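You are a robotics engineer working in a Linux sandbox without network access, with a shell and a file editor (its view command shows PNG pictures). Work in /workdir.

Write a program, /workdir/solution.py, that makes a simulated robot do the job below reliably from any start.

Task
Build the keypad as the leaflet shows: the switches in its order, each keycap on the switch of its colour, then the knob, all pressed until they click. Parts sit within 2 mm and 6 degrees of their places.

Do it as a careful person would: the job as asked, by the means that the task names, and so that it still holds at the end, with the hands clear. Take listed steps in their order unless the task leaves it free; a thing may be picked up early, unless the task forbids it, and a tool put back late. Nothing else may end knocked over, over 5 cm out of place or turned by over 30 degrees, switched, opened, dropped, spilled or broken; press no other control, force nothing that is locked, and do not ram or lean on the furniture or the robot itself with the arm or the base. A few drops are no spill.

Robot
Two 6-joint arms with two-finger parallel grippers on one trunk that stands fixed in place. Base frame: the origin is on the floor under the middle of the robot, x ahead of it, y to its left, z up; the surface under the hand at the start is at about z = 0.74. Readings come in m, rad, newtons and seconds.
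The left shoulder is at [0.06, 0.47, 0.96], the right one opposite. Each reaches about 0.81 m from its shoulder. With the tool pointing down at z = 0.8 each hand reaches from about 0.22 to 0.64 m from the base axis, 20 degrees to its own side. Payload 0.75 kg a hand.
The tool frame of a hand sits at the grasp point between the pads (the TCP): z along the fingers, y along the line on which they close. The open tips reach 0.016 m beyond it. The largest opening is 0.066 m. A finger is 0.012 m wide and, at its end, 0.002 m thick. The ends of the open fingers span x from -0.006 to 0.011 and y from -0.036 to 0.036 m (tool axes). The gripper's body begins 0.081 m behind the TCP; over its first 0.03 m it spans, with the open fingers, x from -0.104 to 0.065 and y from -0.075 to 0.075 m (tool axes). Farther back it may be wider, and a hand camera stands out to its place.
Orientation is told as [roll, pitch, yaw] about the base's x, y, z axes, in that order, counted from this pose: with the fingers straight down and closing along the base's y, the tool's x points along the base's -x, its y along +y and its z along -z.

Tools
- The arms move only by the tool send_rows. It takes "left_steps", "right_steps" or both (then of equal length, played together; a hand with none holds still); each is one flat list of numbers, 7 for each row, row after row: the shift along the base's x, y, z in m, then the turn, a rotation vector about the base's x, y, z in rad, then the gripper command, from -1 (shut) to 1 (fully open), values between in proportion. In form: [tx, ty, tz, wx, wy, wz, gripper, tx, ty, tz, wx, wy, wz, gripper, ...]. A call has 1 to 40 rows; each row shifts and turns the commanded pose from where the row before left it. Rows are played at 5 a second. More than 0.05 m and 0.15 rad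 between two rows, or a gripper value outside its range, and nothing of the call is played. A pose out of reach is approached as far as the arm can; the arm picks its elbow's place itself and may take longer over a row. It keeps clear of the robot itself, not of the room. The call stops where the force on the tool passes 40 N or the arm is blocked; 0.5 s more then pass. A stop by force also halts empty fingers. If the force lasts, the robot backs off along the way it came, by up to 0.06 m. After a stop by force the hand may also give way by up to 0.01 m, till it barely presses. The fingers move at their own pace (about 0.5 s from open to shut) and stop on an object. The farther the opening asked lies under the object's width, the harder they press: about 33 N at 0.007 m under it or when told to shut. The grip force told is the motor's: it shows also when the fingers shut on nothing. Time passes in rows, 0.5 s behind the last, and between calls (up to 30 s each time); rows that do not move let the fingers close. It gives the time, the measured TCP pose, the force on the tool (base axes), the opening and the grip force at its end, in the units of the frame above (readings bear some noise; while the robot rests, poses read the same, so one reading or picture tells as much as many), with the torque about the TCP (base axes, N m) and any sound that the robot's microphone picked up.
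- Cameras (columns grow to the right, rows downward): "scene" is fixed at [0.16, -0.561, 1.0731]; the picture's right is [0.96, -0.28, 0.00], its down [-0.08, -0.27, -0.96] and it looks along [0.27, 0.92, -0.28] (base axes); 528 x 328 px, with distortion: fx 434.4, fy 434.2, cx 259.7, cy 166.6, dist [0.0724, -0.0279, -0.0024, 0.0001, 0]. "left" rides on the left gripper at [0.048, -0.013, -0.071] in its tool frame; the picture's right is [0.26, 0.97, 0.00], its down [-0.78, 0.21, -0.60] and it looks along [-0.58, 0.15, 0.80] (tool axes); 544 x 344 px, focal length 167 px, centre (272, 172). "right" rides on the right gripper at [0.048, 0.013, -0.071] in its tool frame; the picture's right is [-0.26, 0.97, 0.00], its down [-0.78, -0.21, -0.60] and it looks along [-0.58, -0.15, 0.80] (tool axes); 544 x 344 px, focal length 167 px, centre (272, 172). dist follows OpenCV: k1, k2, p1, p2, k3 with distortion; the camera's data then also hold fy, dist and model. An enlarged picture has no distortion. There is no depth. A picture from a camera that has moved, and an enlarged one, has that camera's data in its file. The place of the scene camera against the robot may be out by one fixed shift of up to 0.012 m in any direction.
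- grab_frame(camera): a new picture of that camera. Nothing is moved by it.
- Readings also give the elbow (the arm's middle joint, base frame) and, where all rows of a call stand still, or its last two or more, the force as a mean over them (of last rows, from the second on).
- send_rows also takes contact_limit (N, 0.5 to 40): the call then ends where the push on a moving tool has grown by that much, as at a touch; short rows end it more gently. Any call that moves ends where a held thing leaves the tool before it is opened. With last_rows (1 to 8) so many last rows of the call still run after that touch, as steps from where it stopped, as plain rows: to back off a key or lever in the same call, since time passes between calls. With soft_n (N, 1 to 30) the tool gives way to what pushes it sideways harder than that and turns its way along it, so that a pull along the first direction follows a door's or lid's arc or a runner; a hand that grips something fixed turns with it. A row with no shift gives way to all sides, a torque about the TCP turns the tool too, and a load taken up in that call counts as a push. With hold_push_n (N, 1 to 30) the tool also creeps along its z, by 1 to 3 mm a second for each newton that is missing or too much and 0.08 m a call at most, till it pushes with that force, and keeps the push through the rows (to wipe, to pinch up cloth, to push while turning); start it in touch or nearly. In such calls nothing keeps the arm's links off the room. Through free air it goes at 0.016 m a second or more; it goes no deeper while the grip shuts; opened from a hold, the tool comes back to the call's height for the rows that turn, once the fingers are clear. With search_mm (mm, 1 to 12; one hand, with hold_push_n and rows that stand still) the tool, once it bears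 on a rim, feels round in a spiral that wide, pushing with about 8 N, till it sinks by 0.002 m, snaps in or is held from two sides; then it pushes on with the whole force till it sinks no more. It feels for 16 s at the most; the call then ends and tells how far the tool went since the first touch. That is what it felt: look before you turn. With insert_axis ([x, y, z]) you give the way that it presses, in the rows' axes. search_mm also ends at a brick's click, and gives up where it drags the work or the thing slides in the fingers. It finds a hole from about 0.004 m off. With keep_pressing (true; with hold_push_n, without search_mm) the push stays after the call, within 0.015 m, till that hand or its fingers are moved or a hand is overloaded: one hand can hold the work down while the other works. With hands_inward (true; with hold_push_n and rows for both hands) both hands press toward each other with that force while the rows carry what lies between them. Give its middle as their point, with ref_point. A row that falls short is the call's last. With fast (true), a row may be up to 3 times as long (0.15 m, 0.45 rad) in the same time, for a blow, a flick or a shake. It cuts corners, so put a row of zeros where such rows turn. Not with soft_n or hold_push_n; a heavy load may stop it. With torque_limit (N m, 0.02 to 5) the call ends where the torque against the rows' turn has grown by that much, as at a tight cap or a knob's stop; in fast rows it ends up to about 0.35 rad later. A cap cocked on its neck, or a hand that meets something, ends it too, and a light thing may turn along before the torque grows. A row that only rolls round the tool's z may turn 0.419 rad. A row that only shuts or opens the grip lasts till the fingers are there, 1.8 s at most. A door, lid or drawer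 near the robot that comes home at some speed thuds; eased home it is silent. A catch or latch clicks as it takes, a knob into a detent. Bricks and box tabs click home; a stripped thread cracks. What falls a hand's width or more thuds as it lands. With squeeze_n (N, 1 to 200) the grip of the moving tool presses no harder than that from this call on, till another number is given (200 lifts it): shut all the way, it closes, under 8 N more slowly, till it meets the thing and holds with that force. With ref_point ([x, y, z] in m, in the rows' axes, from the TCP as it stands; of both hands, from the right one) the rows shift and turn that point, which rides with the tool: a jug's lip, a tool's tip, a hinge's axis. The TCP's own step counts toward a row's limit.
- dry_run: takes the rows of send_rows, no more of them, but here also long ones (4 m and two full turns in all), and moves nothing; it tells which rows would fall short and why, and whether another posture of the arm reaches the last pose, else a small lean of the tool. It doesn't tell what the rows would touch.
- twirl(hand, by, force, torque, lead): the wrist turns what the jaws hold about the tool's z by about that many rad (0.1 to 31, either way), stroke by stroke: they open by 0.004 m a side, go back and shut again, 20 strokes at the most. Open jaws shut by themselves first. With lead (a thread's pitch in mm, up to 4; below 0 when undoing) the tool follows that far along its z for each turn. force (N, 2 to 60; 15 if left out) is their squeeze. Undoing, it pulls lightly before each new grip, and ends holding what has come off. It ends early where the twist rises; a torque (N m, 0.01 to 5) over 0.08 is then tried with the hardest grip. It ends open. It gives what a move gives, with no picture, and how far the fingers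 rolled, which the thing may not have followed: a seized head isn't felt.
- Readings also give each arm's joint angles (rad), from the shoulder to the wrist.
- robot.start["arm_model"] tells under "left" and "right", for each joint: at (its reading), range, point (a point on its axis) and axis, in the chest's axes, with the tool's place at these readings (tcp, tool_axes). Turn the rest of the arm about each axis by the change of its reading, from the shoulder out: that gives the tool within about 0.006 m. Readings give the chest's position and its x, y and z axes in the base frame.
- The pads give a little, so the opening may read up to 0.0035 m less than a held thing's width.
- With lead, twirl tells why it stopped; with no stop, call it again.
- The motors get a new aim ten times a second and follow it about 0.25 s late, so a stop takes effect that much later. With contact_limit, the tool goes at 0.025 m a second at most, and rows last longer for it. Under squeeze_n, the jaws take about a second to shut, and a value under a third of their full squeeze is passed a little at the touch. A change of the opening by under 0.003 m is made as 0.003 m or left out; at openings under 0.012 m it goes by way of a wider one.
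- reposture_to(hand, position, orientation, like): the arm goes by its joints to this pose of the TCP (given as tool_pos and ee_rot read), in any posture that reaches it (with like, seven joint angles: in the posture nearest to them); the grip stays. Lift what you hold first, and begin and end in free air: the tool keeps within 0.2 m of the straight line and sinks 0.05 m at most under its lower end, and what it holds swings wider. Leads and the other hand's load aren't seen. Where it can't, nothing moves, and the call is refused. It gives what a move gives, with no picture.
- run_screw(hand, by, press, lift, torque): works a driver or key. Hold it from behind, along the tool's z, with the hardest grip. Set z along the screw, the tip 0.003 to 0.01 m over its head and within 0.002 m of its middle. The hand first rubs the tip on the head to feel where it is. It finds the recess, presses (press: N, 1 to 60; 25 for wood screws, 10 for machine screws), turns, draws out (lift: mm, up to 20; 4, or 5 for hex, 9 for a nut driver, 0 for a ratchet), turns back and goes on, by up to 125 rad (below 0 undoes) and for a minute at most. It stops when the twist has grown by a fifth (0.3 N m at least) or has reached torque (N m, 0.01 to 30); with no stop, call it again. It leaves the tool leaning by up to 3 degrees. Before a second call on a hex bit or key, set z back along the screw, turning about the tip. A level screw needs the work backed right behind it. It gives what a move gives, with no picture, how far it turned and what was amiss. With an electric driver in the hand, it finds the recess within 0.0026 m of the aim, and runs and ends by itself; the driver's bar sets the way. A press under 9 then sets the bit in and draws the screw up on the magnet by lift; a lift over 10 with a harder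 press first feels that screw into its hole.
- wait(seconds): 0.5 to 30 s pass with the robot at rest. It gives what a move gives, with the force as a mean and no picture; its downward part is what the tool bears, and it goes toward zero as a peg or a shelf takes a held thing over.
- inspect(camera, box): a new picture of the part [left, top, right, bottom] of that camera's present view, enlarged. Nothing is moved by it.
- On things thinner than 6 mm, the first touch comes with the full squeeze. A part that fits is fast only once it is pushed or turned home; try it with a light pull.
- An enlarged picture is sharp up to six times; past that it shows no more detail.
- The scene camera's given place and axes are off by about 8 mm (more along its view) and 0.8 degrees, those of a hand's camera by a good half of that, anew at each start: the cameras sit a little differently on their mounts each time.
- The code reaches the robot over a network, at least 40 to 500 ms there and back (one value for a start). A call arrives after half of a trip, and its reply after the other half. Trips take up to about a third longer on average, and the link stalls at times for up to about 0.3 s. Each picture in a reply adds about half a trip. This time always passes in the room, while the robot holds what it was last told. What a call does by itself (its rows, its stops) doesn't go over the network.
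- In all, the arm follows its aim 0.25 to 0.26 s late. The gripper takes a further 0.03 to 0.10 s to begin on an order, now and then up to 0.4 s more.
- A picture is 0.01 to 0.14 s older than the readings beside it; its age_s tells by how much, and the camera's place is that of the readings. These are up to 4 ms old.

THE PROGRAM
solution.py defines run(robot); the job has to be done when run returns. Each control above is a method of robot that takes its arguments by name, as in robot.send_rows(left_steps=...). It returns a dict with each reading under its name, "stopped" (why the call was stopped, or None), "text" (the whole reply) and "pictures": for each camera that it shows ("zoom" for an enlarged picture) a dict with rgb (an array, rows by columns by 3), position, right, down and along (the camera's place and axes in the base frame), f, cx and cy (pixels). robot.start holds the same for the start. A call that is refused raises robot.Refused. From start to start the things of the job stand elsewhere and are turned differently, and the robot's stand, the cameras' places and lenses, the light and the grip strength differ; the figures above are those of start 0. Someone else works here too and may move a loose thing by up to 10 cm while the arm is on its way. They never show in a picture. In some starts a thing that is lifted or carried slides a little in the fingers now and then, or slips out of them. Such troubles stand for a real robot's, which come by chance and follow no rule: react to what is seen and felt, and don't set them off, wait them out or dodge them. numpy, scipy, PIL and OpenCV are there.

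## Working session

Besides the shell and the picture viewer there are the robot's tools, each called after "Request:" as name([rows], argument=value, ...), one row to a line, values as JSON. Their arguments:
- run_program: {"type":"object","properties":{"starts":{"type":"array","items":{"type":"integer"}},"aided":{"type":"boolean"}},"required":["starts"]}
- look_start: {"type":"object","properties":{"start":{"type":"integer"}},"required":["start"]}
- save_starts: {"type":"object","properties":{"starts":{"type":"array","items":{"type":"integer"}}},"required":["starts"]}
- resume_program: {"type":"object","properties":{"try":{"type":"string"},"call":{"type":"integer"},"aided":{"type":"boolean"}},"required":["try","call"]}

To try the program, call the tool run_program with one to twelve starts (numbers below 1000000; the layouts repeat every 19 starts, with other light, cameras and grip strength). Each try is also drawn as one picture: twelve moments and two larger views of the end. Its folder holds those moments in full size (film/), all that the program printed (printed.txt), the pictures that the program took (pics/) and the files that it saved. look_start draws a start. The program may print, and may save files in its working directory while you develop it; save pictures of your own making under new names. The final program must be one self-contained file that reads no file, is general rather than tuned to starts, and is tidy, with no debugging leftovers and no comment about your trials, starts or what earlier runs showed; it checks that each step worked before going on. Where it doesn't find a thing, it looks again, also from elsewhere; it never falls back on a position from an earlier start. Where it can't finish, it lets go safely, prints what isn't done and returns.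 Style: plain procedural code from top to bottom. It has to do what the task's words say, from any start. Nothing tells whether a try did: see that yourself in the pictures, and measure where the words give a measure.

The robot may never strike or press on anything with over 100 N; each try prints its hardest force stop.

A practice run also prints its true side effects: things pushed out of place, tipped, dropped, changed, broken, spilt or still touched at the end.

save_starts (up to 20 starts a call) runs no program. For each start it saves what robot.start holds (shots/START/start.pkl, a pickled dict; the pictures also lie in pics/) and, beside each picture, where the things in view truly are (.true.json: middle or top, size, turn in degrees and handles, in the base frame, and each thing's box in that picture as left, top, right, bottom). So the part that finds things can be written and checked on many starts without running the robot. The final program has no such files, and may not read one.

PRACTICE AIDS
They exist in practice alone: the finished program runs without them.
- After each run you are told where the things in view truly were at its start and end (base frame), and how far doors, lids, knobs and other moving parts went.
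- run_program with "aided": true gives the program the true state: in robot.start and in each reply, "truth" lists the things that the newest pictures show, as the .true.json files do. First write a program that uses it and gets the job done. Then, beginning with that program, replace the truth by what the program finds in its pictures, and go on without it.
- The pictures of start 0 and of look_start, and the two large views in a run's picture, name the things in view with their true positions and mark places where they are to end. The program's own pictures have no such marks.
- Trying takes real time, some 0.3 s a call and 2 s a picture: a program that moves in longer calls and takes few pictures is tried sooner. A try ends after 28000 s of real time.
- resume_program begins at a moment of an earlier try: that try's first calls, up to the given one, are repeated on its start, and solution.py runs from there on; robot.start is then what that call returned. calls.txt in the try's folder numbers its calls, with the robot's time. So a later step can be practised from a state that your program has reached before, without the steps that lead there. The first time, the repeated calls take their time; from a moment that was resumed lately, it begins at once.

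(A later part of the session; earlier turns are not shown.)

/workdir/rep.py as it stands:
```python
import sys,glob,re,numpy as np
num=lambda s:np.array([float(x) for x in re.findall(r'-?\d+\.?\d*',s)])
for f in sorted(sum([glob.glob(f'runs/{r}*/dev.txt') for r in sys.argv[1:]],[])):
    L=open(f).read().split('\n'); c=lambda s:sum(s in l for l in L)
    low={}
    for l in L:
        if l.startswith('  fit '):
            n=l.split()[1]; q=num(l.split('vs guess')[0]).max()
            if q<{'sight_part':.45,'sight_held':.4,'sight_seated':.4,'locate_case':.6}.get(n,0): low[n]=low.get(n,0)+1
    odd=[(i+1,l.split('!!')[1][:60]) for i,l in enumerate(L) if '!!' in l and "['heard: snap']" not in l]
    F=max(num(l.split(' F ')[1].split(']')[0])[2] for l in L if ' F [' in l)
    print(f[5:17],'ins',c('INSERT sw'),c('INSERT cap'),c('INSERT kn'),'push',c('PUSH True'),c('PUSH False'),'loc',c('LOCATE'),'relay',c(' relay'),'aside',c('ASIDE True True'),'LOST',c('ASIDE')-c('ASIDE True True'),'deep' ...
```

```bash
cd /workdir && ls && wc -l src/* && python3 rep.py 028 | head -120
```

```text
__pycache__
ana1.py
ana2.py
ana3.py
ana4.py
ana5.py
build.py
calib1.py
calib2.py
calib3.py
dev.py
devlib.py
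ed.py
exp1.py
exp2.py
exp3.py
fing.py
fing2.py
fing3.py
fing4.py
fitlib.py
key.sh
kin.py
lay.py
lib.py
mont.py
pics
reach.py
rep.py
runs
shots
show.sh
solution.py
src
st2.py
st3.py
st4.py
st_ins.py
start0
t4.py
t_find.py
t_plan.py
t_plan0.py
tile.py
tmp
vis.py
whole.py
   77 src/a_geometry.py
  115 src/b_shapes.py
  106 src/c_fit.py
  199 src/d_arm.py
  115 src/e_look.py
  107 src/f_find.py
  192 src/g_plan.py
  150 src/h_search.py
  228 src/i_job.py
 1289 total
028_start247 ins 5 5 2 push 1 0 loc 12 relay 1 aside 1 LOST 0 deep 0 no 0 case 1 shift 0 Fmax 21.7 {}
028_start249 ins 6 5 1 push 4 0 loc 16 relay 4 aside 5 LOST 0 deep 0 no 0 case 2 shift 1 Fmax 25.9 {}
028_start251 ins 5 5 1 push 0 0 loc 11 relay 0 aside 0 LOST 0 deep 0 no 0 case 2 shift 1 Fmax 23.2 {}
028_start255 ins 5 5 1 push 3 0 loc 15 relay 3 aside 3 LOST 0 deep 0 no 0 case 1 shift 0 Fmax 25.6 {'sight_part': 1}
028_start256 ins 5 5 1 push 2 0 loc 14 relay 2 aside 2 LOST 0 deep 0 no 0 case 1 shift 0 Fmax 24.7 {'sight_part': 1}
028_start257 ins 6 5 3 push 4 0 loc 13 relay 1 aside 1 LOST 0 deep 0 no 0 case 1 shift 0 Fmax 24.5 {'sight_part': 1}
028_start260 ins 6 5 1 push 3 0 loc 13 relay 1 aside 1 LOST 0 deep 0 no 0 case 1 shift 0 Fmax 25.7 {'sight_part': 1}
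028_start261 ins 6 5 1 push 6 0 loc 12 relay 0 aside 0 LOST 0 deep 0 no 1 case 1 shift 0 Fmax 27.7 {'sight_part': 1}
028_start263 ins 5 5 1 push 2 0 loc 12 relay 0 aside 0 LOST 0 deep 0 no 0 case 1 shift 0 Fmax 26.1 {'sight_part': 1}
028_start264 ins 6 5 1 push 1 0 loc 15 relay 3 aside 4 LOST 0 deep 0 no 0 case 1 shift 0 Fmax 25.5 {'sight_held': 6}
028_start265 ins 5 5 1 push 0 0 loc 12 relay 0 aside 0 LOST 0 deep 0 no 0 case 1 shift 0 Fmax 30.2 {'sight_part': 1}
028_start266 ins 6 5 1 push 3 0 loc 12 relay 1 aside 1 LOST 0 deep 0 no 0 case 1 shift 0 Fmax 29.1 {} (382, " ['stopped in row 2 (left hand): the force on the tool passe")
```

```bash
cd /workdir && cat src/a_geometry.py src/b_shapes.py
```

```text
"""Builds the keypad: switches in the leaflet's order, keycaps by colour, then the knob.

Every thing is located by fitting an edge model to enlarged pictures of a hand camera. Poses are 4x4
matrices. A hand's pose is that of its fingertips: z up along the fingers, y along the closing line,
x away from the camera.
"""
import cv2
import numpy as np
from scipy.spatial import ConvexHull
from scipy.spatial.transform import Rotation
from dev import *  #dev

MM = 0.001
UP = np.array([0.0, 0.0, 1.0])
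TABLE = 0.74
PLATE = TABLE + 19 * MM


# ---------------------------------------------------------------- poses

def frame(rot=None, pos=(0, 0, 0)):
    pose = np.eye(4)
    if rot is not None:
        pose[:3, :3] = rot
    pose[:3, 3] = pos
    return pose


def turn(vector):
    return cv2.Rodrigues(np.asarray(vector, float))[0]


def spin(angle, pos=(0, 0, 0)):
    return frame(turn([0, 0, angle]), pos)


def shifted(pose, shift):
    return frame(pose[:3, :3], pose[:3, 3] + shift)


def inv(pose):
    return frame(pose[:3, :3].T, -pose[:3, :3].T @ pose[:3, 3])


def apply(pose, points):
    return np.asarray(points) @ pose[:3, :3].T + pose[:3, 3]


def gap(a, b):
    """Shift and turn from pose a to pose b, in the outer axes."""
    return np.r_[b[:3, 3] - a[:3, 3], Rotation.from_matrix(b[:3, :3] @ a[:3, :3].T).as_rotvec()]


def offset(a, b):
    """Shift and turn from pose a to pose b, in the axes of a."""
    return gap(np.eye(4), inv(a) @ b)


def tilt_of(pose):
    """The turn about a level axis that takes the vertical to the pose's z."""
    axis = np.cross(UP, pose[:3, 2])
    size = np.linalg.norm(axis)
    return axis * np.arctan2(size, pose[2, 2]) / max(size, 1e-9)


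def yaw_of(pose):
    level = turn(-tilt_of(pose)) @ pose[:3, :3]
    return np.arctan2(level[1, 0], level[0, 0])


def unit(vector):
    return vector / np.linalg.norm(vector)


def wrapped(angle):
    return (angle + np.pi) % (2 * np.pi) - np.pi


# ---------------------------------------------------------------- shapes (sizes in mm)

def box(half_x, half_y, z, x=0.0, y=0.0):
    return np.array([[x + i * half_x, y + j * half_y, z] for i, j in ((1, 1), (-1, 1), (-1, -1), (1, -1))]) * MM


def square(half, z, x=0.0):
    return box(half, half, z, x)


def circle(radius, z, x=0.0, count=32):
    angles = np.arange(count) * 2 * np.pi / count
    return np.c_[x + radius * np.cos(angles), radius * np.sin(angles), np.full(count, z)] * MM


def solid(*rings):
    """The planes of the convex body around these points."""
    return np.unique(ConvexHull(np.vstack(rings)).equations.round(7), axis=0)


def loop(ring, dark=0):
    """Edges round a ring; dark says that the inside is the darker side."""
    return [(a, b, dark) for a, b in zip(ring, np.roll(ring, -1, axis=0))]


def posts(lower, upper):
    return [(a, b, 0) for a, b in zip(lower, upper)]


def model(edges, solids, piece=2.5 * MM):
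    """Cuts edges into short pieces; solids are the bodies that may hide them."""
    pieces, dark = [], []
    for a, b, shade in edges:
        count = round(np.linalg.norm(b - a) / piece)
        cuts = np.linspace(0.06, 0.94, count + 1) if count > 1 else [0.15, 0.85]
        pieces += [(a + (b - a) * s, a + (b - a) * t) for s, t in zip(cuts, cuts[1:])]
        dark += [shade] * (len(cuts) - 1)
    return {"pieces": np.array(pieces), "dark": np.array(dark), "solids": solids}


def switch_shape(hf=7.83, zf=1.79, ht=6.26, zt=6.18, hd=3.62, zs=10.11, arm=2.03, th=0.61):
    foot, waist, top = square(hf, 0), square(hf, zf), square(ht, zt)
    bars = [(box(x, y, zt), box(x, y, zs)) for x, y in ((arm, th), (th, arm))]
    quarter = np.array([[arm, th, zs], [th, th, zs], [th, arm, zs]]) * MM
    cross = np.vstack([apply(spin(k * np.pi / 2), quarter) for k in range(4)])
    edges = loop(foot) + loop(waist) + loop(top) + posts(waist, top) + loop(square(hd, zt + 0.05), 1) + loop(cross)
    return model(edges, [solid(foot, waist, top), solid(*bars[0]), solid(*bars[1])])


def cap_shape(hf=8.85, hw=8.75, zf=4.52, ht=6.85, zt=11.35):
    foot, waist, top = square(hf, 0), square(hw, zf), square(ht, zt)
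    return model(loop(foot) + loop(waist) + loop(top) + posts(foot, waist) + posts(waist, top), [solid(foot, waist, top)])


def knob_shape(r=10.96, h=15.94, rt=10.96):
    foot, top = circle(r, 0), circle(rt, h)
    return model(loop(foot, 1) + loop(top), [solid(foot, top)])


def case_shape(L=76.0, W=25.85, x0=-54.9, hh=7.05, zh=-0.4, xs=56.0, rs=2.1, zs=13.5, y0=-2.0):
    edges = loop(box(L, W, 0, 0, y0)) + loop(circle(rs, zs, xs, 8))
    for k in range(5):
        edges += loop(square(hh, zh, x0 + 19.05 * k), 1)
    return model(edges, [solid(circle(3, 0, xs, 12), circle(3, zs - 2, xs, 12), circle(rs, zs, xs, 12))], 4 * MM)


def leaflet_shape():
    """The lower edge of the leaning leaflet and its view of the keypad from above."""
    edges = [(np.array([-0.05, 0, 0]), np.array([0.21, 0, 0]), 0)] + loop(box(92, 31.5, 0, 101, 44.7), 1)
    edges += loop(circle(13, 0, 169, 12) + [0, 47.1 * MM, 0], 1)
    for point in PRINTED_KEYS:
        edges += loop(square(10.8, 0) + point)
    return joined([(model(edges, [], 10 * MM), BOARD)])


def finger_shape(width):
    """The outline of both fingertips as the hand's camera sees them, and the room they take."""
    edges, solids = [], []
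    for s in (-1, 1):
        y = width / 2 / MM - 0.1
        near, far, outer = np.array([[-5.1, s * y, 0], [5.1, s * y, 0], [-4.85, s * (y + 1.88), 0]]) * MM
        edges += [(near, far, s), (far, far + 16 * MM * np.array([0.34, 0.09 * s, 1]), s),
                  (outer + 16 * MM * np.array([-0.2, 0.43 * s, 1]), outer, s)]
        solids.append(solid(box(5.6, 1.4, -0.5, 0, s * (y + 1)), box(23, 10, 60, 4, s * (y + 14))))
    return model(edges, []), solids


def joined(placed):
    """One model of several (shape, pose) pairs."""
    return {"pieces": np.vstack([apply(pose, shape["pieces"]) for shape, pose in placed]),
            "dark": np.concatenate([shape["dark"] for shape, _ in placed]),
            "solids": [planes @ inv(pose) for shape, pose in placed for planes in shape["solids"]]}


BOARD = frame(turn([np.radians(63.2), 0, 0]))
PRINTED_KEYS = np.array([[34.6 + 23.05 * k, 47.1, 0] for k in range(5)]) * MM
SHAPES = {"switch": switch_shape(), "cap": cap_shape(), "knob": knob_shape(), "case": case_shape(), "leaflet": leaflet_shape()}
WIDTH = {"switch": 15.6 * MM, "cap": 18 * MM, "knob": 22 * MM}
TOP = {"switch": 10 * MM, "cap": 11.5 * MM, "knob": 16 * MM}
RESTS_AT = {"switch": TABLE + 4.95 * MM, "cap": TABLE, "knob": TABLE, "case": PLATE}
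SEAT = {"switch": 0.0, "cap": 7 * MM, "knob": 1.8 * MM}
PROUD = 1.3 * MM
PITCH = 19.05 * MM


def seat_of(kind, place):
    """Where a part belongs, in the case's axes."""
    return frame(None, [56 * MM if kind == "knob" else place * PITCH - 54.9 * MM, 0, SEAT[kind]])


def keypad_shape(seated):
    """The case with the parts that are on it, given as (kind, pose) pairs."""
    return joined([(SHAPES["case"], np.eye(4))] + [(SHAPES[kind], pose) for kind, pose in seated])
```

```bash
cd /workdir && cat src/c_fit.py src/d_arm.py
```

```text
# ---------------------------------------------------------------- fitting a shape to pictures

def camera_pose(pic):
    u, _, vt = np.linalg.svd(np.array([pic["right"], pic["down"], pic["along"]]).T)
    return frame(u @ vt, pic["position"])


def project(pic, points):
    """Pixels of points given in the camera's axes."""
    return points[..., :2] / np.maximum(points[..., 2:], 1e-4) * pic["f"] + [pic["cx"] - 0.5, pic["cy"] - 0.5]


def hidden(points, solids, eye):
    result = np.zeros(len(points), bool)
    for planes in solids:
        depth = points @ planes[:, :3].T + planes[:, 3] + 0.03 * MM
        rate = (eye - points) @ planes[:, :3].T
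        crossing = -depth / np.where(np.abs(rate) < 1e-12, 1e-12, rate)
        result |= np.where(rate < 0, crossing, 0).max(axis=1) < np.where(rate >= 0, crossing, 1).min(axis=1).clip(max=1)
    return result


def visible(pic, shape, pose):
    """The pieces that show in a picture, and the pixels of their ends."""
    ends = apply(pose, shape["pieces"])
    pixels = project(pic, ends)
    rows, columns = pic["rgb"].shape[:2]
    inside = ((pixels > 3) & (pixels < [columns - 4, rows - 4])).all(axis=(1, 2)) & (ends[..., 2] > 0.01).all(axis=1)
    index = np.flatnonzero(inside & (np.linalg.norm(pixels[:, 1] - pixels[:, 0], axis=1) > 1))
    covered = hidden(shape["pieces"][index].reshape(-1, 3), shape["solids"], inv(pose)[:3, 3])
    covered |= hidden(ends[index].reshape(-1, 3), pic["in front"], np.zeros(3))
    index = index[~covered.reshape(-1, 2).any(axis=1)]
    return index, pixels[index]


def normals(pixels):
    along = pixels[:, 1] - pixels[:, 0]
    return along[:, ::-1] * [1, -1] / np.linalg.norm(along, axis=1, keepdims=True)


def contrast(change, dark):
    """How strong a change of colour is; none where it runs against the expected shade."""
    return np.linalg.norm(change, axis=-1) * (change.sum(axis=-1) * dark <= 0)


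def find_edges(pic, pixels, dark, reach):
    """For each piece the best edge within reach pixels across it: normal, pixel and strength."""
    normal = normals(pixels)
    steps = np.arange(-reach - 1.5, reach + 1.6, 0.5)
    line = pixels[:, :1] + np.linspace(0, 1, 9)[:, None] * (pixels[:, 1:] - pixels[:, :1])
    grid = (line[:, :, None] + steps[:, None] * normal[:, None, None]).astype(np.float32)
    strip = cv2.remap(pic["smooth"], grid.reshape(-1, len(steps), 2), None, cv2.INTER_LINEAR, borderMode=cv2.BORDER_REPLICATE)
    strip = strip.reshape(len(pixels), 9, len(steps), 3).mean(axis=1)
    slope = contrast(strip[:, 2:] - strip[:, :-2], dark[:, None])
    middle = slope[:, 1:-1]
    score = middle * (middle >= slope[:, :-2]) * (middle > slope[:, 2:]) / (1 + (2 * steps[2:-2] / reach) ** 2)
    best = score.argmax(axis=1)
    a, b, c = (slope[np.arange(len(pixels)), best + k] for k in range(3))
    shift = steps[best + 2] + np.clip(0.25 * (a - c) / np.minimum(a - 2 * b + c, -1e-6), -0.5, 0.5)
    return normal, pixels.mean(axis=1) + normal * shift[:, None], b * (score.max(axis=1) > 0)


def fit(pics, shape, pose, sigma, reaches=(8, 6, 4, 3, 2, 2)):
    """Refines a pose in the camera's axes. Also gives the share of the pieces that lie on an edge."""
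    prior, stiffness = pose, 1 / np.asarray(sigma) ** 2
    for reach in reaches:
        marks = []
        for pic in pics:
            index, pixels = visible(pic, shape, pose)
            if len(index):
                marks.append((pic, shape["pieces"][index].mean(axis=1), *find_edges(pic, pixels, shape["dark"][index], reach)))
        if sum(len(mark[1]) for mark in marks) < 12:
            return prior, 0.0
        for _ in range(4):
            slopes, misses, trusts = [], [], []
            for pic, points, normal, found, strength in marks:
                seen = apply(pose, points)
                slope = np.c_[normal, -(normal * seen[:, :2]).sum(axis=1) / seen[:, 2]] * (pic["f"] / seen[:, 2:]) @ pose[:3, :3]
                slopes.append(np.c_[slope, np.cross(points, slope)])
                misses.append(((found - project(pic, seen)) * normal).sum(axis=1))
                trusts.append(strength ** 2 / (strength ** 2 + 9))
            slope, miss, trust = np.vstack(slopes), np.concatenate(misses), np.concatenate(trusts)
            weight = trust / (1 + (miss / (0.3 * reach)) ** 2)
            step = np.linalg.solve(slope.T @ (slope * weight[:, None]) + np.diag(stiffness),
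                                   slope.T @ (weight * miss) + stiffness * offset(pose, prior))
            pose = pose @ frame(turn(step[3:]), step[:3])
    return pose, float(np.mean(trust * (np.abs(miss) < 1)))


def slide(pic, shape, pose, reach):
    """Slides a shape across the picture, by up to reach pixels, to where its edges match best."""
    index, pixels = visible(pic, shape, pose)
    if len(index) < 12:
        return pose
    image = cv2.copyMakeBorder(cv2.GaussianBlur(pic["smooth"], (0, 0), 1.2), reach, reach, reach, reach, cv2.BORDER_REPLICATE)
    by_u, by_v = cv2.Sobel(image, -1, 1, 0) / 8, cv2.Sobel(image, -1, 0, 1) / 8
    score = 0
    for (u, v), normal, dark in zip(pixels.mean(axis=1).round().astype(int), normals(pixels).tolist(), shape["dark"][index]):
        window = np.s_[v:v + 2 * reach + 1, u:u + 2 * reach + 1]
        strength = contrast(by_u[window] * normal[0] + by_v[window] * normal[1], dark)
        score = score + strength / (strength + 5)
    v, u = np.unravel_index(score.argmax(), score.shape)
    depth = apply(pose, shape["pieces"][index].mean(axis=(0, 1)))[2]
    return shifted(pose, np.array([u - reach, v - reach, 0]) * depth / pic["f"])


# ---------------------------------------------------------------- the arms

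JOINTS = [0, 1, 3, 4, 5, 6]
STIFFNESS = np.array([43, 265, 227, 10.4, 37, 10.4])
TIPS = frame(np.diag([-1.0, 1, -1]), [3 * MM, 0, 16 * MM])


def read_tips(reply, name):
    rot = Rotation.from_euler("xyz", reply[name + "_ee_rot"]).as_matrix()
    return frame(rot @ TIPS[:3, :3], reply[name + "_tool_pos"]) @ TIPS


def new_arm(robot, name):
    start = robot.start
    links = start["arm_model"][name]
    chest = frame(np.array(start["chest axes"]).T, start["chest position"])
    u, _, vt = np.linalg.svd(np.array(links["tool_axes"]).T)
    pic = robot.grab_frame(camera=name)["pictures"][name]
    read = read_tips(start, name)
    mount = inv(read) @ camera_pose(pic)
    arm = {"robot": robot, "name": name, "lens": {key: pic[key] for key in ("f", "cx", "cy")},
           "size": np.array(pic["rgb"].shape[1::-1]), "told mount": mount, "mount": mount, "calibrated": False,
           "zero": np.array(links["at"])[JOINTS], "range": np.array(links["range"])[JOINTS],
           "points": apply(chest, np.array(links["point"])[JOINTS]),
           "axes": [unit(chest[:3, :3] @ axis) for axis in np.array(links["axis"])[JOINTS]],
           "hand": chest @ frame(u @ vt, links["tcp"]) @ TIPS,
           "aim": read, "side": np.zeros(6), "tilt": np.eye(3), "lift": 0.0, "held": None, "clicked": False,
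           "opening": start[name + "_grip_width"]}
    arm["joints"] = arm["zero"]
    take_readings(arm, start)
    return arm


def forward(arm, joints):
    """The hand's pose at these joint angles, and how it moves with each."""
    pose, points, axes = np.eye(4), [], []
    for axis, point, angle in zip(arm["axes"], arm["points"], joints - arm["zero"]):
        points.append(apply(pose, point))
        axes.append(pose[:3, :3] @ axis)
        rot = turn(axis * angle)
        pose = pose @ frame(rot, point - rot @ point)
    pose = pose @ arm["hand"]
    return pose, np.vstack([np.cross(axes, pose[:3, 3] - np.array(points)).T, np.transpose(axes)])


def solve(arm, pose, joints):
    """Joint angles for a pose, searched from the given ones, and whether they reach it."""
    for _ in range(20):
        reached, slopes = forward(arm, joints)
        miss = gap(reached, pose)
        if np.abs(miss).max() < 1e-5:
            return joints, True
        step = np.linalg.solve(slopes.T @ slopes + 1e-6 * np.eye(6), slopes.T @ miss)
        joints = joints + step / max(1, np.abs(step).max() / 0.4)
    return joints, False


def outward(arm, pose):
    return unit((pose[:3, 3] - arm["points"][0]) * [1, 1, 0])


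def radius(arm, pose):
    return np.linalg.norm((pose[:3, 3] - arm["points"][0])[:2])


def corrected(arm, read):
    """The readings are tilted and too high or low by what the camera last showed; this takes it out."""
    return frame(arm["tilt"] @ read[:3, :3], read[:3, 3] + arm["lift"] * UP)


def as_read(arm, pose):
    return frame(arm["tilt"].T @ pose[:3, :3], pose[:3, 3] - arm["lift"] * UP)


def hand(arm):
    return corrected(arm, arm["read"])


def take_readings(arm, reply):
    name = arm["name"]
    arm["read"] = read_tips(reply, name)
    arm["joints"] = solve(arm, arm["read"], np.array(reply[name + "_joint angles"])[JOINTS])[0]
    arm["width"] = reply[name + "_grip_width"]
    arm["force"] = np.array(reply.get(name + "_mean force", reply[name + "_wrist_force"]))


def send(arm, aims, **options):
    """Commands the hand through these poses. Tells whether it got through unhindered."""
    rows = [[*gap(a @ inv(TIPS), b @ inv(TIPS)), np.clip(arm["opening"] / 0.033 - 1, -1, 1)]
            for a, b in zip([arm["aim"]] + aims, aims)]
    lag = arm["aim"][:3, 3] - arm["read"][:3, 3]
    for first in range(0, len(rows), 40):
        steps = [float(value) for row in rows[first:first + 40] for value in row]
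        reply = arm["robot"].send_rows(**{arm["name"] + "_steps": steps}, **options)
        take_readings(arm, reply)
        arm["clicked"] = arm["clicked"] or any(
            line.startswith("heard") and ("snap" in line or "click" in line) for line in reply["text"].splitlines())
        log_move(arm, aims, reply)  #dev
        if reply["stopped"] or "out of reach" in reply["text"]:
            arm["aim"] = arm["read"] if reply["stopped"] else shifted(arm["read"], lag)
            return False
    arm["aim"] = aims[-1]
    return True


def set_opening(arm, opening):
    arm["opening"] = opening
    return send(arm, [arm["aim"]] * 2)


def play(arm, pose):
    """How far each joint trails its command while it moves; the shoulder's grows with its load."""
    return np.array([4.5, 24 * radius(arm, pose), 5.5, 1.5, 2.5, 3]) * 0.001


def sweep(arm, poses, **options):
    """Leads the hand through close-set poses, with each joint's command ahead by its play."""
    joints, side = arm["joints"], arm["side"]
    bias = gap(forward(arm, joints + side * play(arm, arm["read"]))[0], arm["aim"])
    aims = []
    for pose in poses:
        ahead, reached = solve(arm, as_read(arm, pose), joints)
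        if reached:
            side = np.clip(side + (ahead - joints) / 0.002, -1, 1)
            joints = ahead
        aim = forward(arm, joints + side * play(arm, pose))[0]
        aims += line(aims[-1] if aims else arm["aim"], frame(turn(bias[3:]) @ aim[:3, :3], aim[:3, 3] + bias[:3]), 0.045, 0.14)
    arm["side"] = side
    return send(arm, aims + aims[-1:], **options)


def line(a, b, step=0.025, angle=0.11):
    """Evenly set poses from just after a to b."""
    change = gap(a, b)
    count = int(max(np.linalg.norm(change[:3]) / step, np.linalg.norm(change[3:]) / angle)) + 1
    return [frame(turn(change[3:] * s) @ a[:3, :3], a[:3, 3] + change[:3] * s) for s in np.arange(1, count + 1) / count]


def creep(arm, shift):
    """A small shift of the command; the hand follows it closely while no joint turns back."""
    aims = line(arm["aim"], shifted(arm["aim"], shift), 0.004)
    return send(arm, aims + aims[-1:])


def upward(pose, height):
    """Poses straight up, close-set at first, where the joints turn back."""
    near = shifted(pose, min(height, 0.004) * UP)
    return line(pose, near, 0.002) + line(near, shifted(pose, height * UP), 0.012) if height > 0 else []


def rise(arm, height):
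    return sweep(arm, upward(hand(arm), height))


def choose_slant(arm, goal, towards=UP):
    """Sets the way down to a goal: a little outward and sideways, so that no joint stops or turns back on it."""
    out = outward(arm, goal)
    across = np.cross(UP, out)
    arm["slant"] = 0.25 * out + np.copysign(0.25, across @ towards) * across - UP


def above(arm, goal, height):
    return shifted(goal, -height * arm["slant"])


def run_in(arm, goal, height):
    """Comes down the slant to a height over the goal, in the goal's attitude."""
    a, b = above(arm, goal, height + 0.012), above(arm, goal, height)
    return sweep(arm, line(hand(arm), a) + line(a, b, 0.005))


def creep_to(arm, goal, heights):
    return all(creep(arm, above(arm, goal, height)[:3, 3] - hand(arm)[:3, 3]) for height in heights)


def lower(arm, distance):
    """Creeps on down, by a distance at the most, till something holds the hand back or clicks."""
    start = arm["read"][2, 3]
    for asked in np.arange(0.0025, distance + 0.0025, 0.0025):
        if not creep(arm, arm["slant"] * [0.001, 0.001, 0.0025]) or arm["clicked"] or asked - (start - arm["read"][2, 3]) > 0.002:
            return True
    return False


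def press(arm, limit, floor):
    """Pushes straight down ever harder, till it clicks or force or height is at its limit, and eases off."""
    start, slopes = arm["aim"], forward(arm, arm["joints"])[1]
    per_newton = slopes @ (slopes[:3].T @ -UP / STIFFNESS)
    aims, force = [], 0
    while not arm["clicked"] and arm["force"][2] < limit and force < limit + 15 and hand(arm)[2, 3] > floor:
        force += np.clip(limit + 1 - arm["force"][2], 2, 4)
        aims.append(frame(turn(per_newton[3:] * force) @ start[:3, :3], start[:3, 3] + per_newton[:3] * force))
        if not send(arm, aims[-1:] * 2):
            return arm["clicked"]
    log("  pressed", arm["clicked"], arm["force"], "cmd", force)  #dev
    send(arm, aims[-2::-2] + [start])
    return arm["clicked"]
```

```bash
cd /workdir && cat src/e_look.py src/f_find.py
```

```text
# ---------------------------------------------------------------- looking with a hand's camera

def eye(arm):
    return hand(arm) @ arm["mount"]


def look(arm, point, zoom):
    """An enlarged picture round a point, with the bodies that stand in front: the fingers and what they hold."""
    half = arm["size"] / 2 / zoom
    centre = np.clip(project(arm["lens"], apply(inv(eye(arm)), point)), half + 0.01, arm["size"] - half - 0.01)
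    reply = arm["robot"].inspect(camera=arm["name"], box=[float(value) for value in (*(centre - half), *(centre + half))])
    pic = dict(reply["pictures"]["zoom"])
    arm["read"] = camera_pose(pic) @ inv(arm["told mount"])
    pic["smooth"] = cv2.GaussianBlur(pic["rgb"].astype(np.float32), (0, 0), 0.7)
    bodies = finger_shape(arm["width"])[1]
    if arm["held"]:
        bodies += [planes @ inv(arm["held"]["in hand"]) for planes in SHAPES[arm["held"]["kind"]]["solids"]]
    pic["in front"] = [planes @ arm["mount"] for planes in bodies]
    log_truth(reply)  #dev
    return pic


def calibrate(arm):
    """Finds how the camera really sits on the hand from where it sees the fingertips."""
    pic = look(arm, hand(arm)[:3, 3], 3)
    pic["in front"] = []
    shape = finger_shape(arm["width"])[0]
    starts = [slide(pic, shape, shifted(inv(arm["told mount"]), depth * MM * UP), 90) for depth in range(-18, 19, 6)]
    fits = [fit([pic], shape, start, [0.01] * 3 + [0.006] * 3, (20, 14, 10, 8, 6, 4, 3, 2, 2)) for start in starts]
    pose, quality = max(fits, key=lambda found: found[1])
    log("calibrate", arm["name"], round(quality, 2), fmt(offset(inv(arm["told mount"]), pose)))  #dev
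    show([pic], shape, pose, "fingers")  #dev
    if quality > 0.85:
        arm["mount"], arm["calibrated"] = inv(pose), True
    return arm["calibrated"]


def stand(arm, kind, seen):
    """Takes a pose in the camera's axes as that of a thing upright on the table, and corrects the readings by it."""
    arm["tilt"] = turn(-tilt_of(eye(arm) @ seen)) @ arm["tilt"]
    arm["lift"] += RESTS_AT[kind] - (eye(arm) @ seen)[2, 3]
    return spin(yaw_of(eye(arm) @ seen), (eye(arm) @ seen)[:3, 3])


def best_fit(arm, pics, guesses, reach, sigma):
    """Fits each (shape, pose) guess from up to reach away. Gives the best: its index, its pose as seen, its quality."""
    fits = []
    for shape, pose in guesses:
        seen = inv(eye(arm)) @ pose
        pixels = int(reach * pics[0]["f"] / np.linalg.norm(seen[:3, 3]))
        fits.append(fit(pics, shape, slide(pics[0], shape, seen, pixels) if pixels else seen, sigma))
    index = int(np.argmax([quality for _, quality in fits]))
    log("  fit", sys._getframe(1).f_code.co_name, np.round([q for _, q in fits], 2), "vs guess", fmt(gap(guesses[index][1], eye(arm) @ fits[index][0])), "tilt", np.degrees(tilt_of(frame(arm["tilt"]))).round(1), round(arm["lift"] * 1000, 1))  #dev
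    show(pics, guesses[index][0], fits[index][0], sys._getframe(1).f_code.co_name)  #dev
    return index, *fits[index]


def at_depths(arm, kind, pose):
    """Guesses nearer to the camera and farther off, since a fit can catch on the wrong one of two close edges."""
    ray = unit(pose[:3, 3] - eye(arm)[:3, 3])
    return [(SHAPES[kind], shifted(pose, step * MM * ray)) for step in (0, -2.5, 2.5, 5)]


def sight_part(arm, part, reach):
    """Renews the pose of a loose part, and tells whether it is still there."""
    pic = look(arm, apply(part["pose"], 0.004 * UP), 6)
    _, seen, quality = best_fit(arm, [pic], at_depths(arm, part["kind"], part["pose"]), reach, [0.004] * 3 + [0.01, 0.01, 0.1])
    if quality > 0.45:
        part["pose"] = stand(arm, part["kind"], seen)
    return quality > 0.45


def sight_keypad(arm, world, seat, reach, extra=()):
    """Renews the pose of the case with all that sits on it, from a wide picture and a close one of the given seat."""
    centre = apply(world["case"], seat[:3, 3])
    pics = [look(arm, (centre + world["case"][:3, 3]) / 2, 1.7), look(arm, centre, 4)]
    sigma = [0.004] * 3 + [0.01, 0.01, 0.03] if reach else [0.001] * 3 + [0.002] * 3
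    shape = keypad_shape(world["seated"] + list(extra))
    guesses = [(shape, world["case"] @ seat @ spin(yaw) @ inv(seat)) for yaw in ((0, -0.035, 0.035) if reach > 0.005 else (0,))]
    _, seen, quality = best_fit(arm, pics, guesses, reach, sigma)
    one_key_off = [(shape, eye(arm) @ seen @ frame(None, [step, 0, 0])) for step in (-PITCH, PITCH)]
    if quality < 0.4 or (reach > 0.005 and best_fit(arm, pics, one_key_off, reach, sigma)[2] > quality + 0.06):
        return False
    world["case"] = stand(arm, "case", seen)
    return True


def sight_seated(arm, world, kind, seat):
    """How far a part is from its seat, as shift and turn; None where it is not seen there."""
    pose = world["case"] @ seat
    pic = look(arm, apply(pose, 0.006 * UP), 6)
    guesses = [(SHAPES[kind], shifted(pose, height * UP)) for height in (0, 2 * MM)]
    _, seen, quality = best_fit(arm, [pic], guesses, 0.003, [0.003] * 3 + [0.03] * 3)
    log("  seated", kind, fmt(offset(pose, eye(arm) @ seen)))  #dev
    return offset(pose, eye(arm) @ seen) if quality > 0.4 else None


def holding(arm):
    return arm["held"] is not None and arm["width"] > 0.55 * WIDTH[arm["held"]["kind"]]


def sight_held(arm):
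    """Checks that the part is still between the fingers and measures how it sits there."""
    if not holding(arm):
        return False
    part = arm["held"]
    pic = look(arm, apply(hand(arm) @ part["in hand"], 0.004 * UP), 6)
    pic["in front"] = pic["in front"][:2]
    guesses = at_depths(arm, part["kind"], hand(arm) @ part["in hand"])
    _, seen, quality = best_fit(arm, [pic], guesses, 0.004, [0.003] * 3 + [0.01, 0.05, 0.01])
    log("  held", fmt(offset(np.eye(4), arm["mount"] @ seen)), "width", arm["width"])  #dev
    if quality > 0.4:
        part["in hand"] = arm["mount"] @ seen
    return quality > 0.4


# ---------------------------------------------------------------- finding things by their colours

CELL = 2 * MM
GRID = np.stack(np.mgrid[0.1:0.9:CELL, -0.6:0.6:CELL], axis=-1)
WOOD = (0.17, 0.34)
HUES = {"wood": (0, 0), "floor": (0.2, 0.06), "dark floor": (0.33, 0.45), "neutral": (-0.13, -0.25),
        "green": (-0.7, 0.15), "red": (0.65, -0.15), "blue": (-0.55, -0.7), "yellow": (0.02, 0.65)}
VIVID = ("green", "red", "blue", "yellow")


def blur(image, cells):
    return cv2.GaussianBlur(image.astype(np.float32), (0, 0), cells)


def grown(mask, cells):
    disc = cv2.getStructuringElement(cv2.MORPH_ELLIPSE, (2 * cells + 1, 2 * cells + 1))
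    return cv2.dilate(mask.astype(np.uint8), disc) > 0


def cell_of(point):
    return tuple(np.clip((point[:2] - GRID[0, 0]) / CELL, 0, np.array(GRID.shape[:2]) - 1).round().astype(int))


def colour_masks(pic):
    """Sorts the pixels by colour. Hues are log ratios of red, green and blue, counted from the table's wood."""
    logs = np.log(pic["smooth"] + 8)
    hue, light = logs[..., :2] - logs[..., 1:], logs.mean(axis=2)
    wood = np.linalg.norm(hue - WOOD, axis=2) < 0.1
    hue -= np.median(hue[wood], axis=0) if wood.mean() > 0.03 else WOOD
    light -= np.median(light[wood] if wood.mean() > 0.03 else light)
    nearest = np.argmin([np.linalg.norm(hue - centre, axis=2) for centre in HUES.values()], axis=0)
    masks = {name: nearest == index for index, name in enumerate(HUES)}
    masks["wood"] &= light > -1
    light -= blur(light * masks["wood"], 20) / blur(masks["wood"] + 0.01, 20)
    masks["white"] = masks["neutral"] & (light > 0.12)
    masks["black"] = masks["neutral"] & (light < -0.55)
    masks["grey"] = masks["neutral"] & ~masks["white"] & ~masks["black"]
    masks["pale"] = masks["grey"] | masks["white"]
    masks["vivid"] = np.any([masks[name] for name in VIVID], axis=0)
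    masks["shown"] = np.ones_like(wood)
    return masks


def top_view(pic, camera, masks, height):
    """The masks laid on a level plane."""
    points = apply(inv(camera), np.dstack([GRID, np.full(GRID.shape[:2], height)]))
    pixels = project(pic, points).clip(-9, 9999).astype(np.float32)
    return {name: cv2.remap(mask.astype(np.uint8), pixels, None, cv2.INTER_NEAREST) > 0 for name, mask in masks.items()}


def find_spots(view):
    """Patches of a part's size that lie on the wood, as (colour, place) pairs."""
    spots = []
    for hue in VIVID + ("neutral",):
        patches = view[hue] & ~grown(view["blue"], 2) if hue == "neutral" else view[hue]
        patches = grown(~grown(~patches, 1), 1)
        count, labels, stats, _ = cv2.connectedComponentsWithStats(grown(patches, 1).astype(np.uint8))
        for label in np.flatnonzero(stats[:, 2:4].max(axis=1) < 30):
            patch = (labels == label) & patches
            ring = grown(patch, 5) & ~grown(patch, 2)
            colour = hue if hue in VIVID else max(("white", "black"), key=lambda name: view[name][patch].sum())
            if (20 < patch.sum() < 330 and view["shown"][grown(patch, 2)].all() and view["wood"][ring].mean() > 0.5
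                    and view[colour][patch].mean() > 0.15):
                spots.append((colour, np.append(GRID[patch].mean(axis=0), TABLE)))
    return spots


def find_pattern(view, groups, yaws):
    """The pose at which groups of marks (mm) lie best on their colours, after the product of the shares that do."""
    maps = {colour: blur(view[colour], 1.5) for colour, _ in groups}
    best = (0, np.eye(4))
    for yaw in yaws:
        score = 1
        for colour, marks in groups:
            kernel = np.zeros((101, 101), np.float32)
            cells = (np.array(marks) @ turn([0, 0, yaw])[:2, :2].T * MM / CELL).round().astype(int) + 50
            kernel[tuple(cells.T)] = 1 / len(marks)
            score = score * cv2.filter2D(maps[colour], -1, kernel, borderType=cv2.BORDER_CONSTANT)
        if score.max() > best[0]:
            best = (float(score.max()), spin(yaw, [*GRID.reshape(-1, 2)[score.argmax()], TABLE]))
    return best


def find_case(pic, camera, masks):
    """Finds the case as a pale bar on the wood; which end is which stays open."""
    along = range(-70, 71, 14)
    groups = [("pale", [(x, y) for x in along for y in (-19, -13, 13, 19)]),
              ("wood", [(x, y) for x in along for y in (36, 42)]),
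              ("wood", [(x, y) for x in along for y in (-36, -42)]),
              ("wood", [(x, y) for x in (-94, -87, 87, 94) for y in (-16, 0, 16)])]
    score, pose = find_pattern(top_view(pic, camera, masks, TABLE + 0.012), groups, np.radians(range(0, 180, 4)))
    log("  find_case", round(score, 2), pose[:2, 3] * 1000, round(np.degrees(yaw_of(pose))))  #dev
    return score, shifted(pose, (PLATE - TABLE) * UP)


def find_leaflet(pic, camera, masks):
    """Finds the leaflet by the row of keys in its view from above."""
    middle = apply(BOARD, PRINTED_KEYS[2])
    groups = [("vivid", [(23 * k + x, 0) for k in range(-2, 3) for x in (-5, 5)]),
              ("black", [(83, 0), (93, 0)]),
              ("grey", [(x, 20) for x in range(-46, 93, 23)] + [(-66, 0), (66, 0)]),
              ("grey", [(x, -21) for x in range(-46, 93, 23)])]
    score, pose = find_pattern(top_view(pic, camera, masks, TABLE + middle[2]), groups, np.radians(range(-180, 1, 4)))
    log("  find_leaflet", round(score, 2), pose[:2, 3] * 1000, round(np.degrees(yaw_of(pose))))  #dev
    return score, pose @ frame(None, middle * [-1, -1, 0])
```

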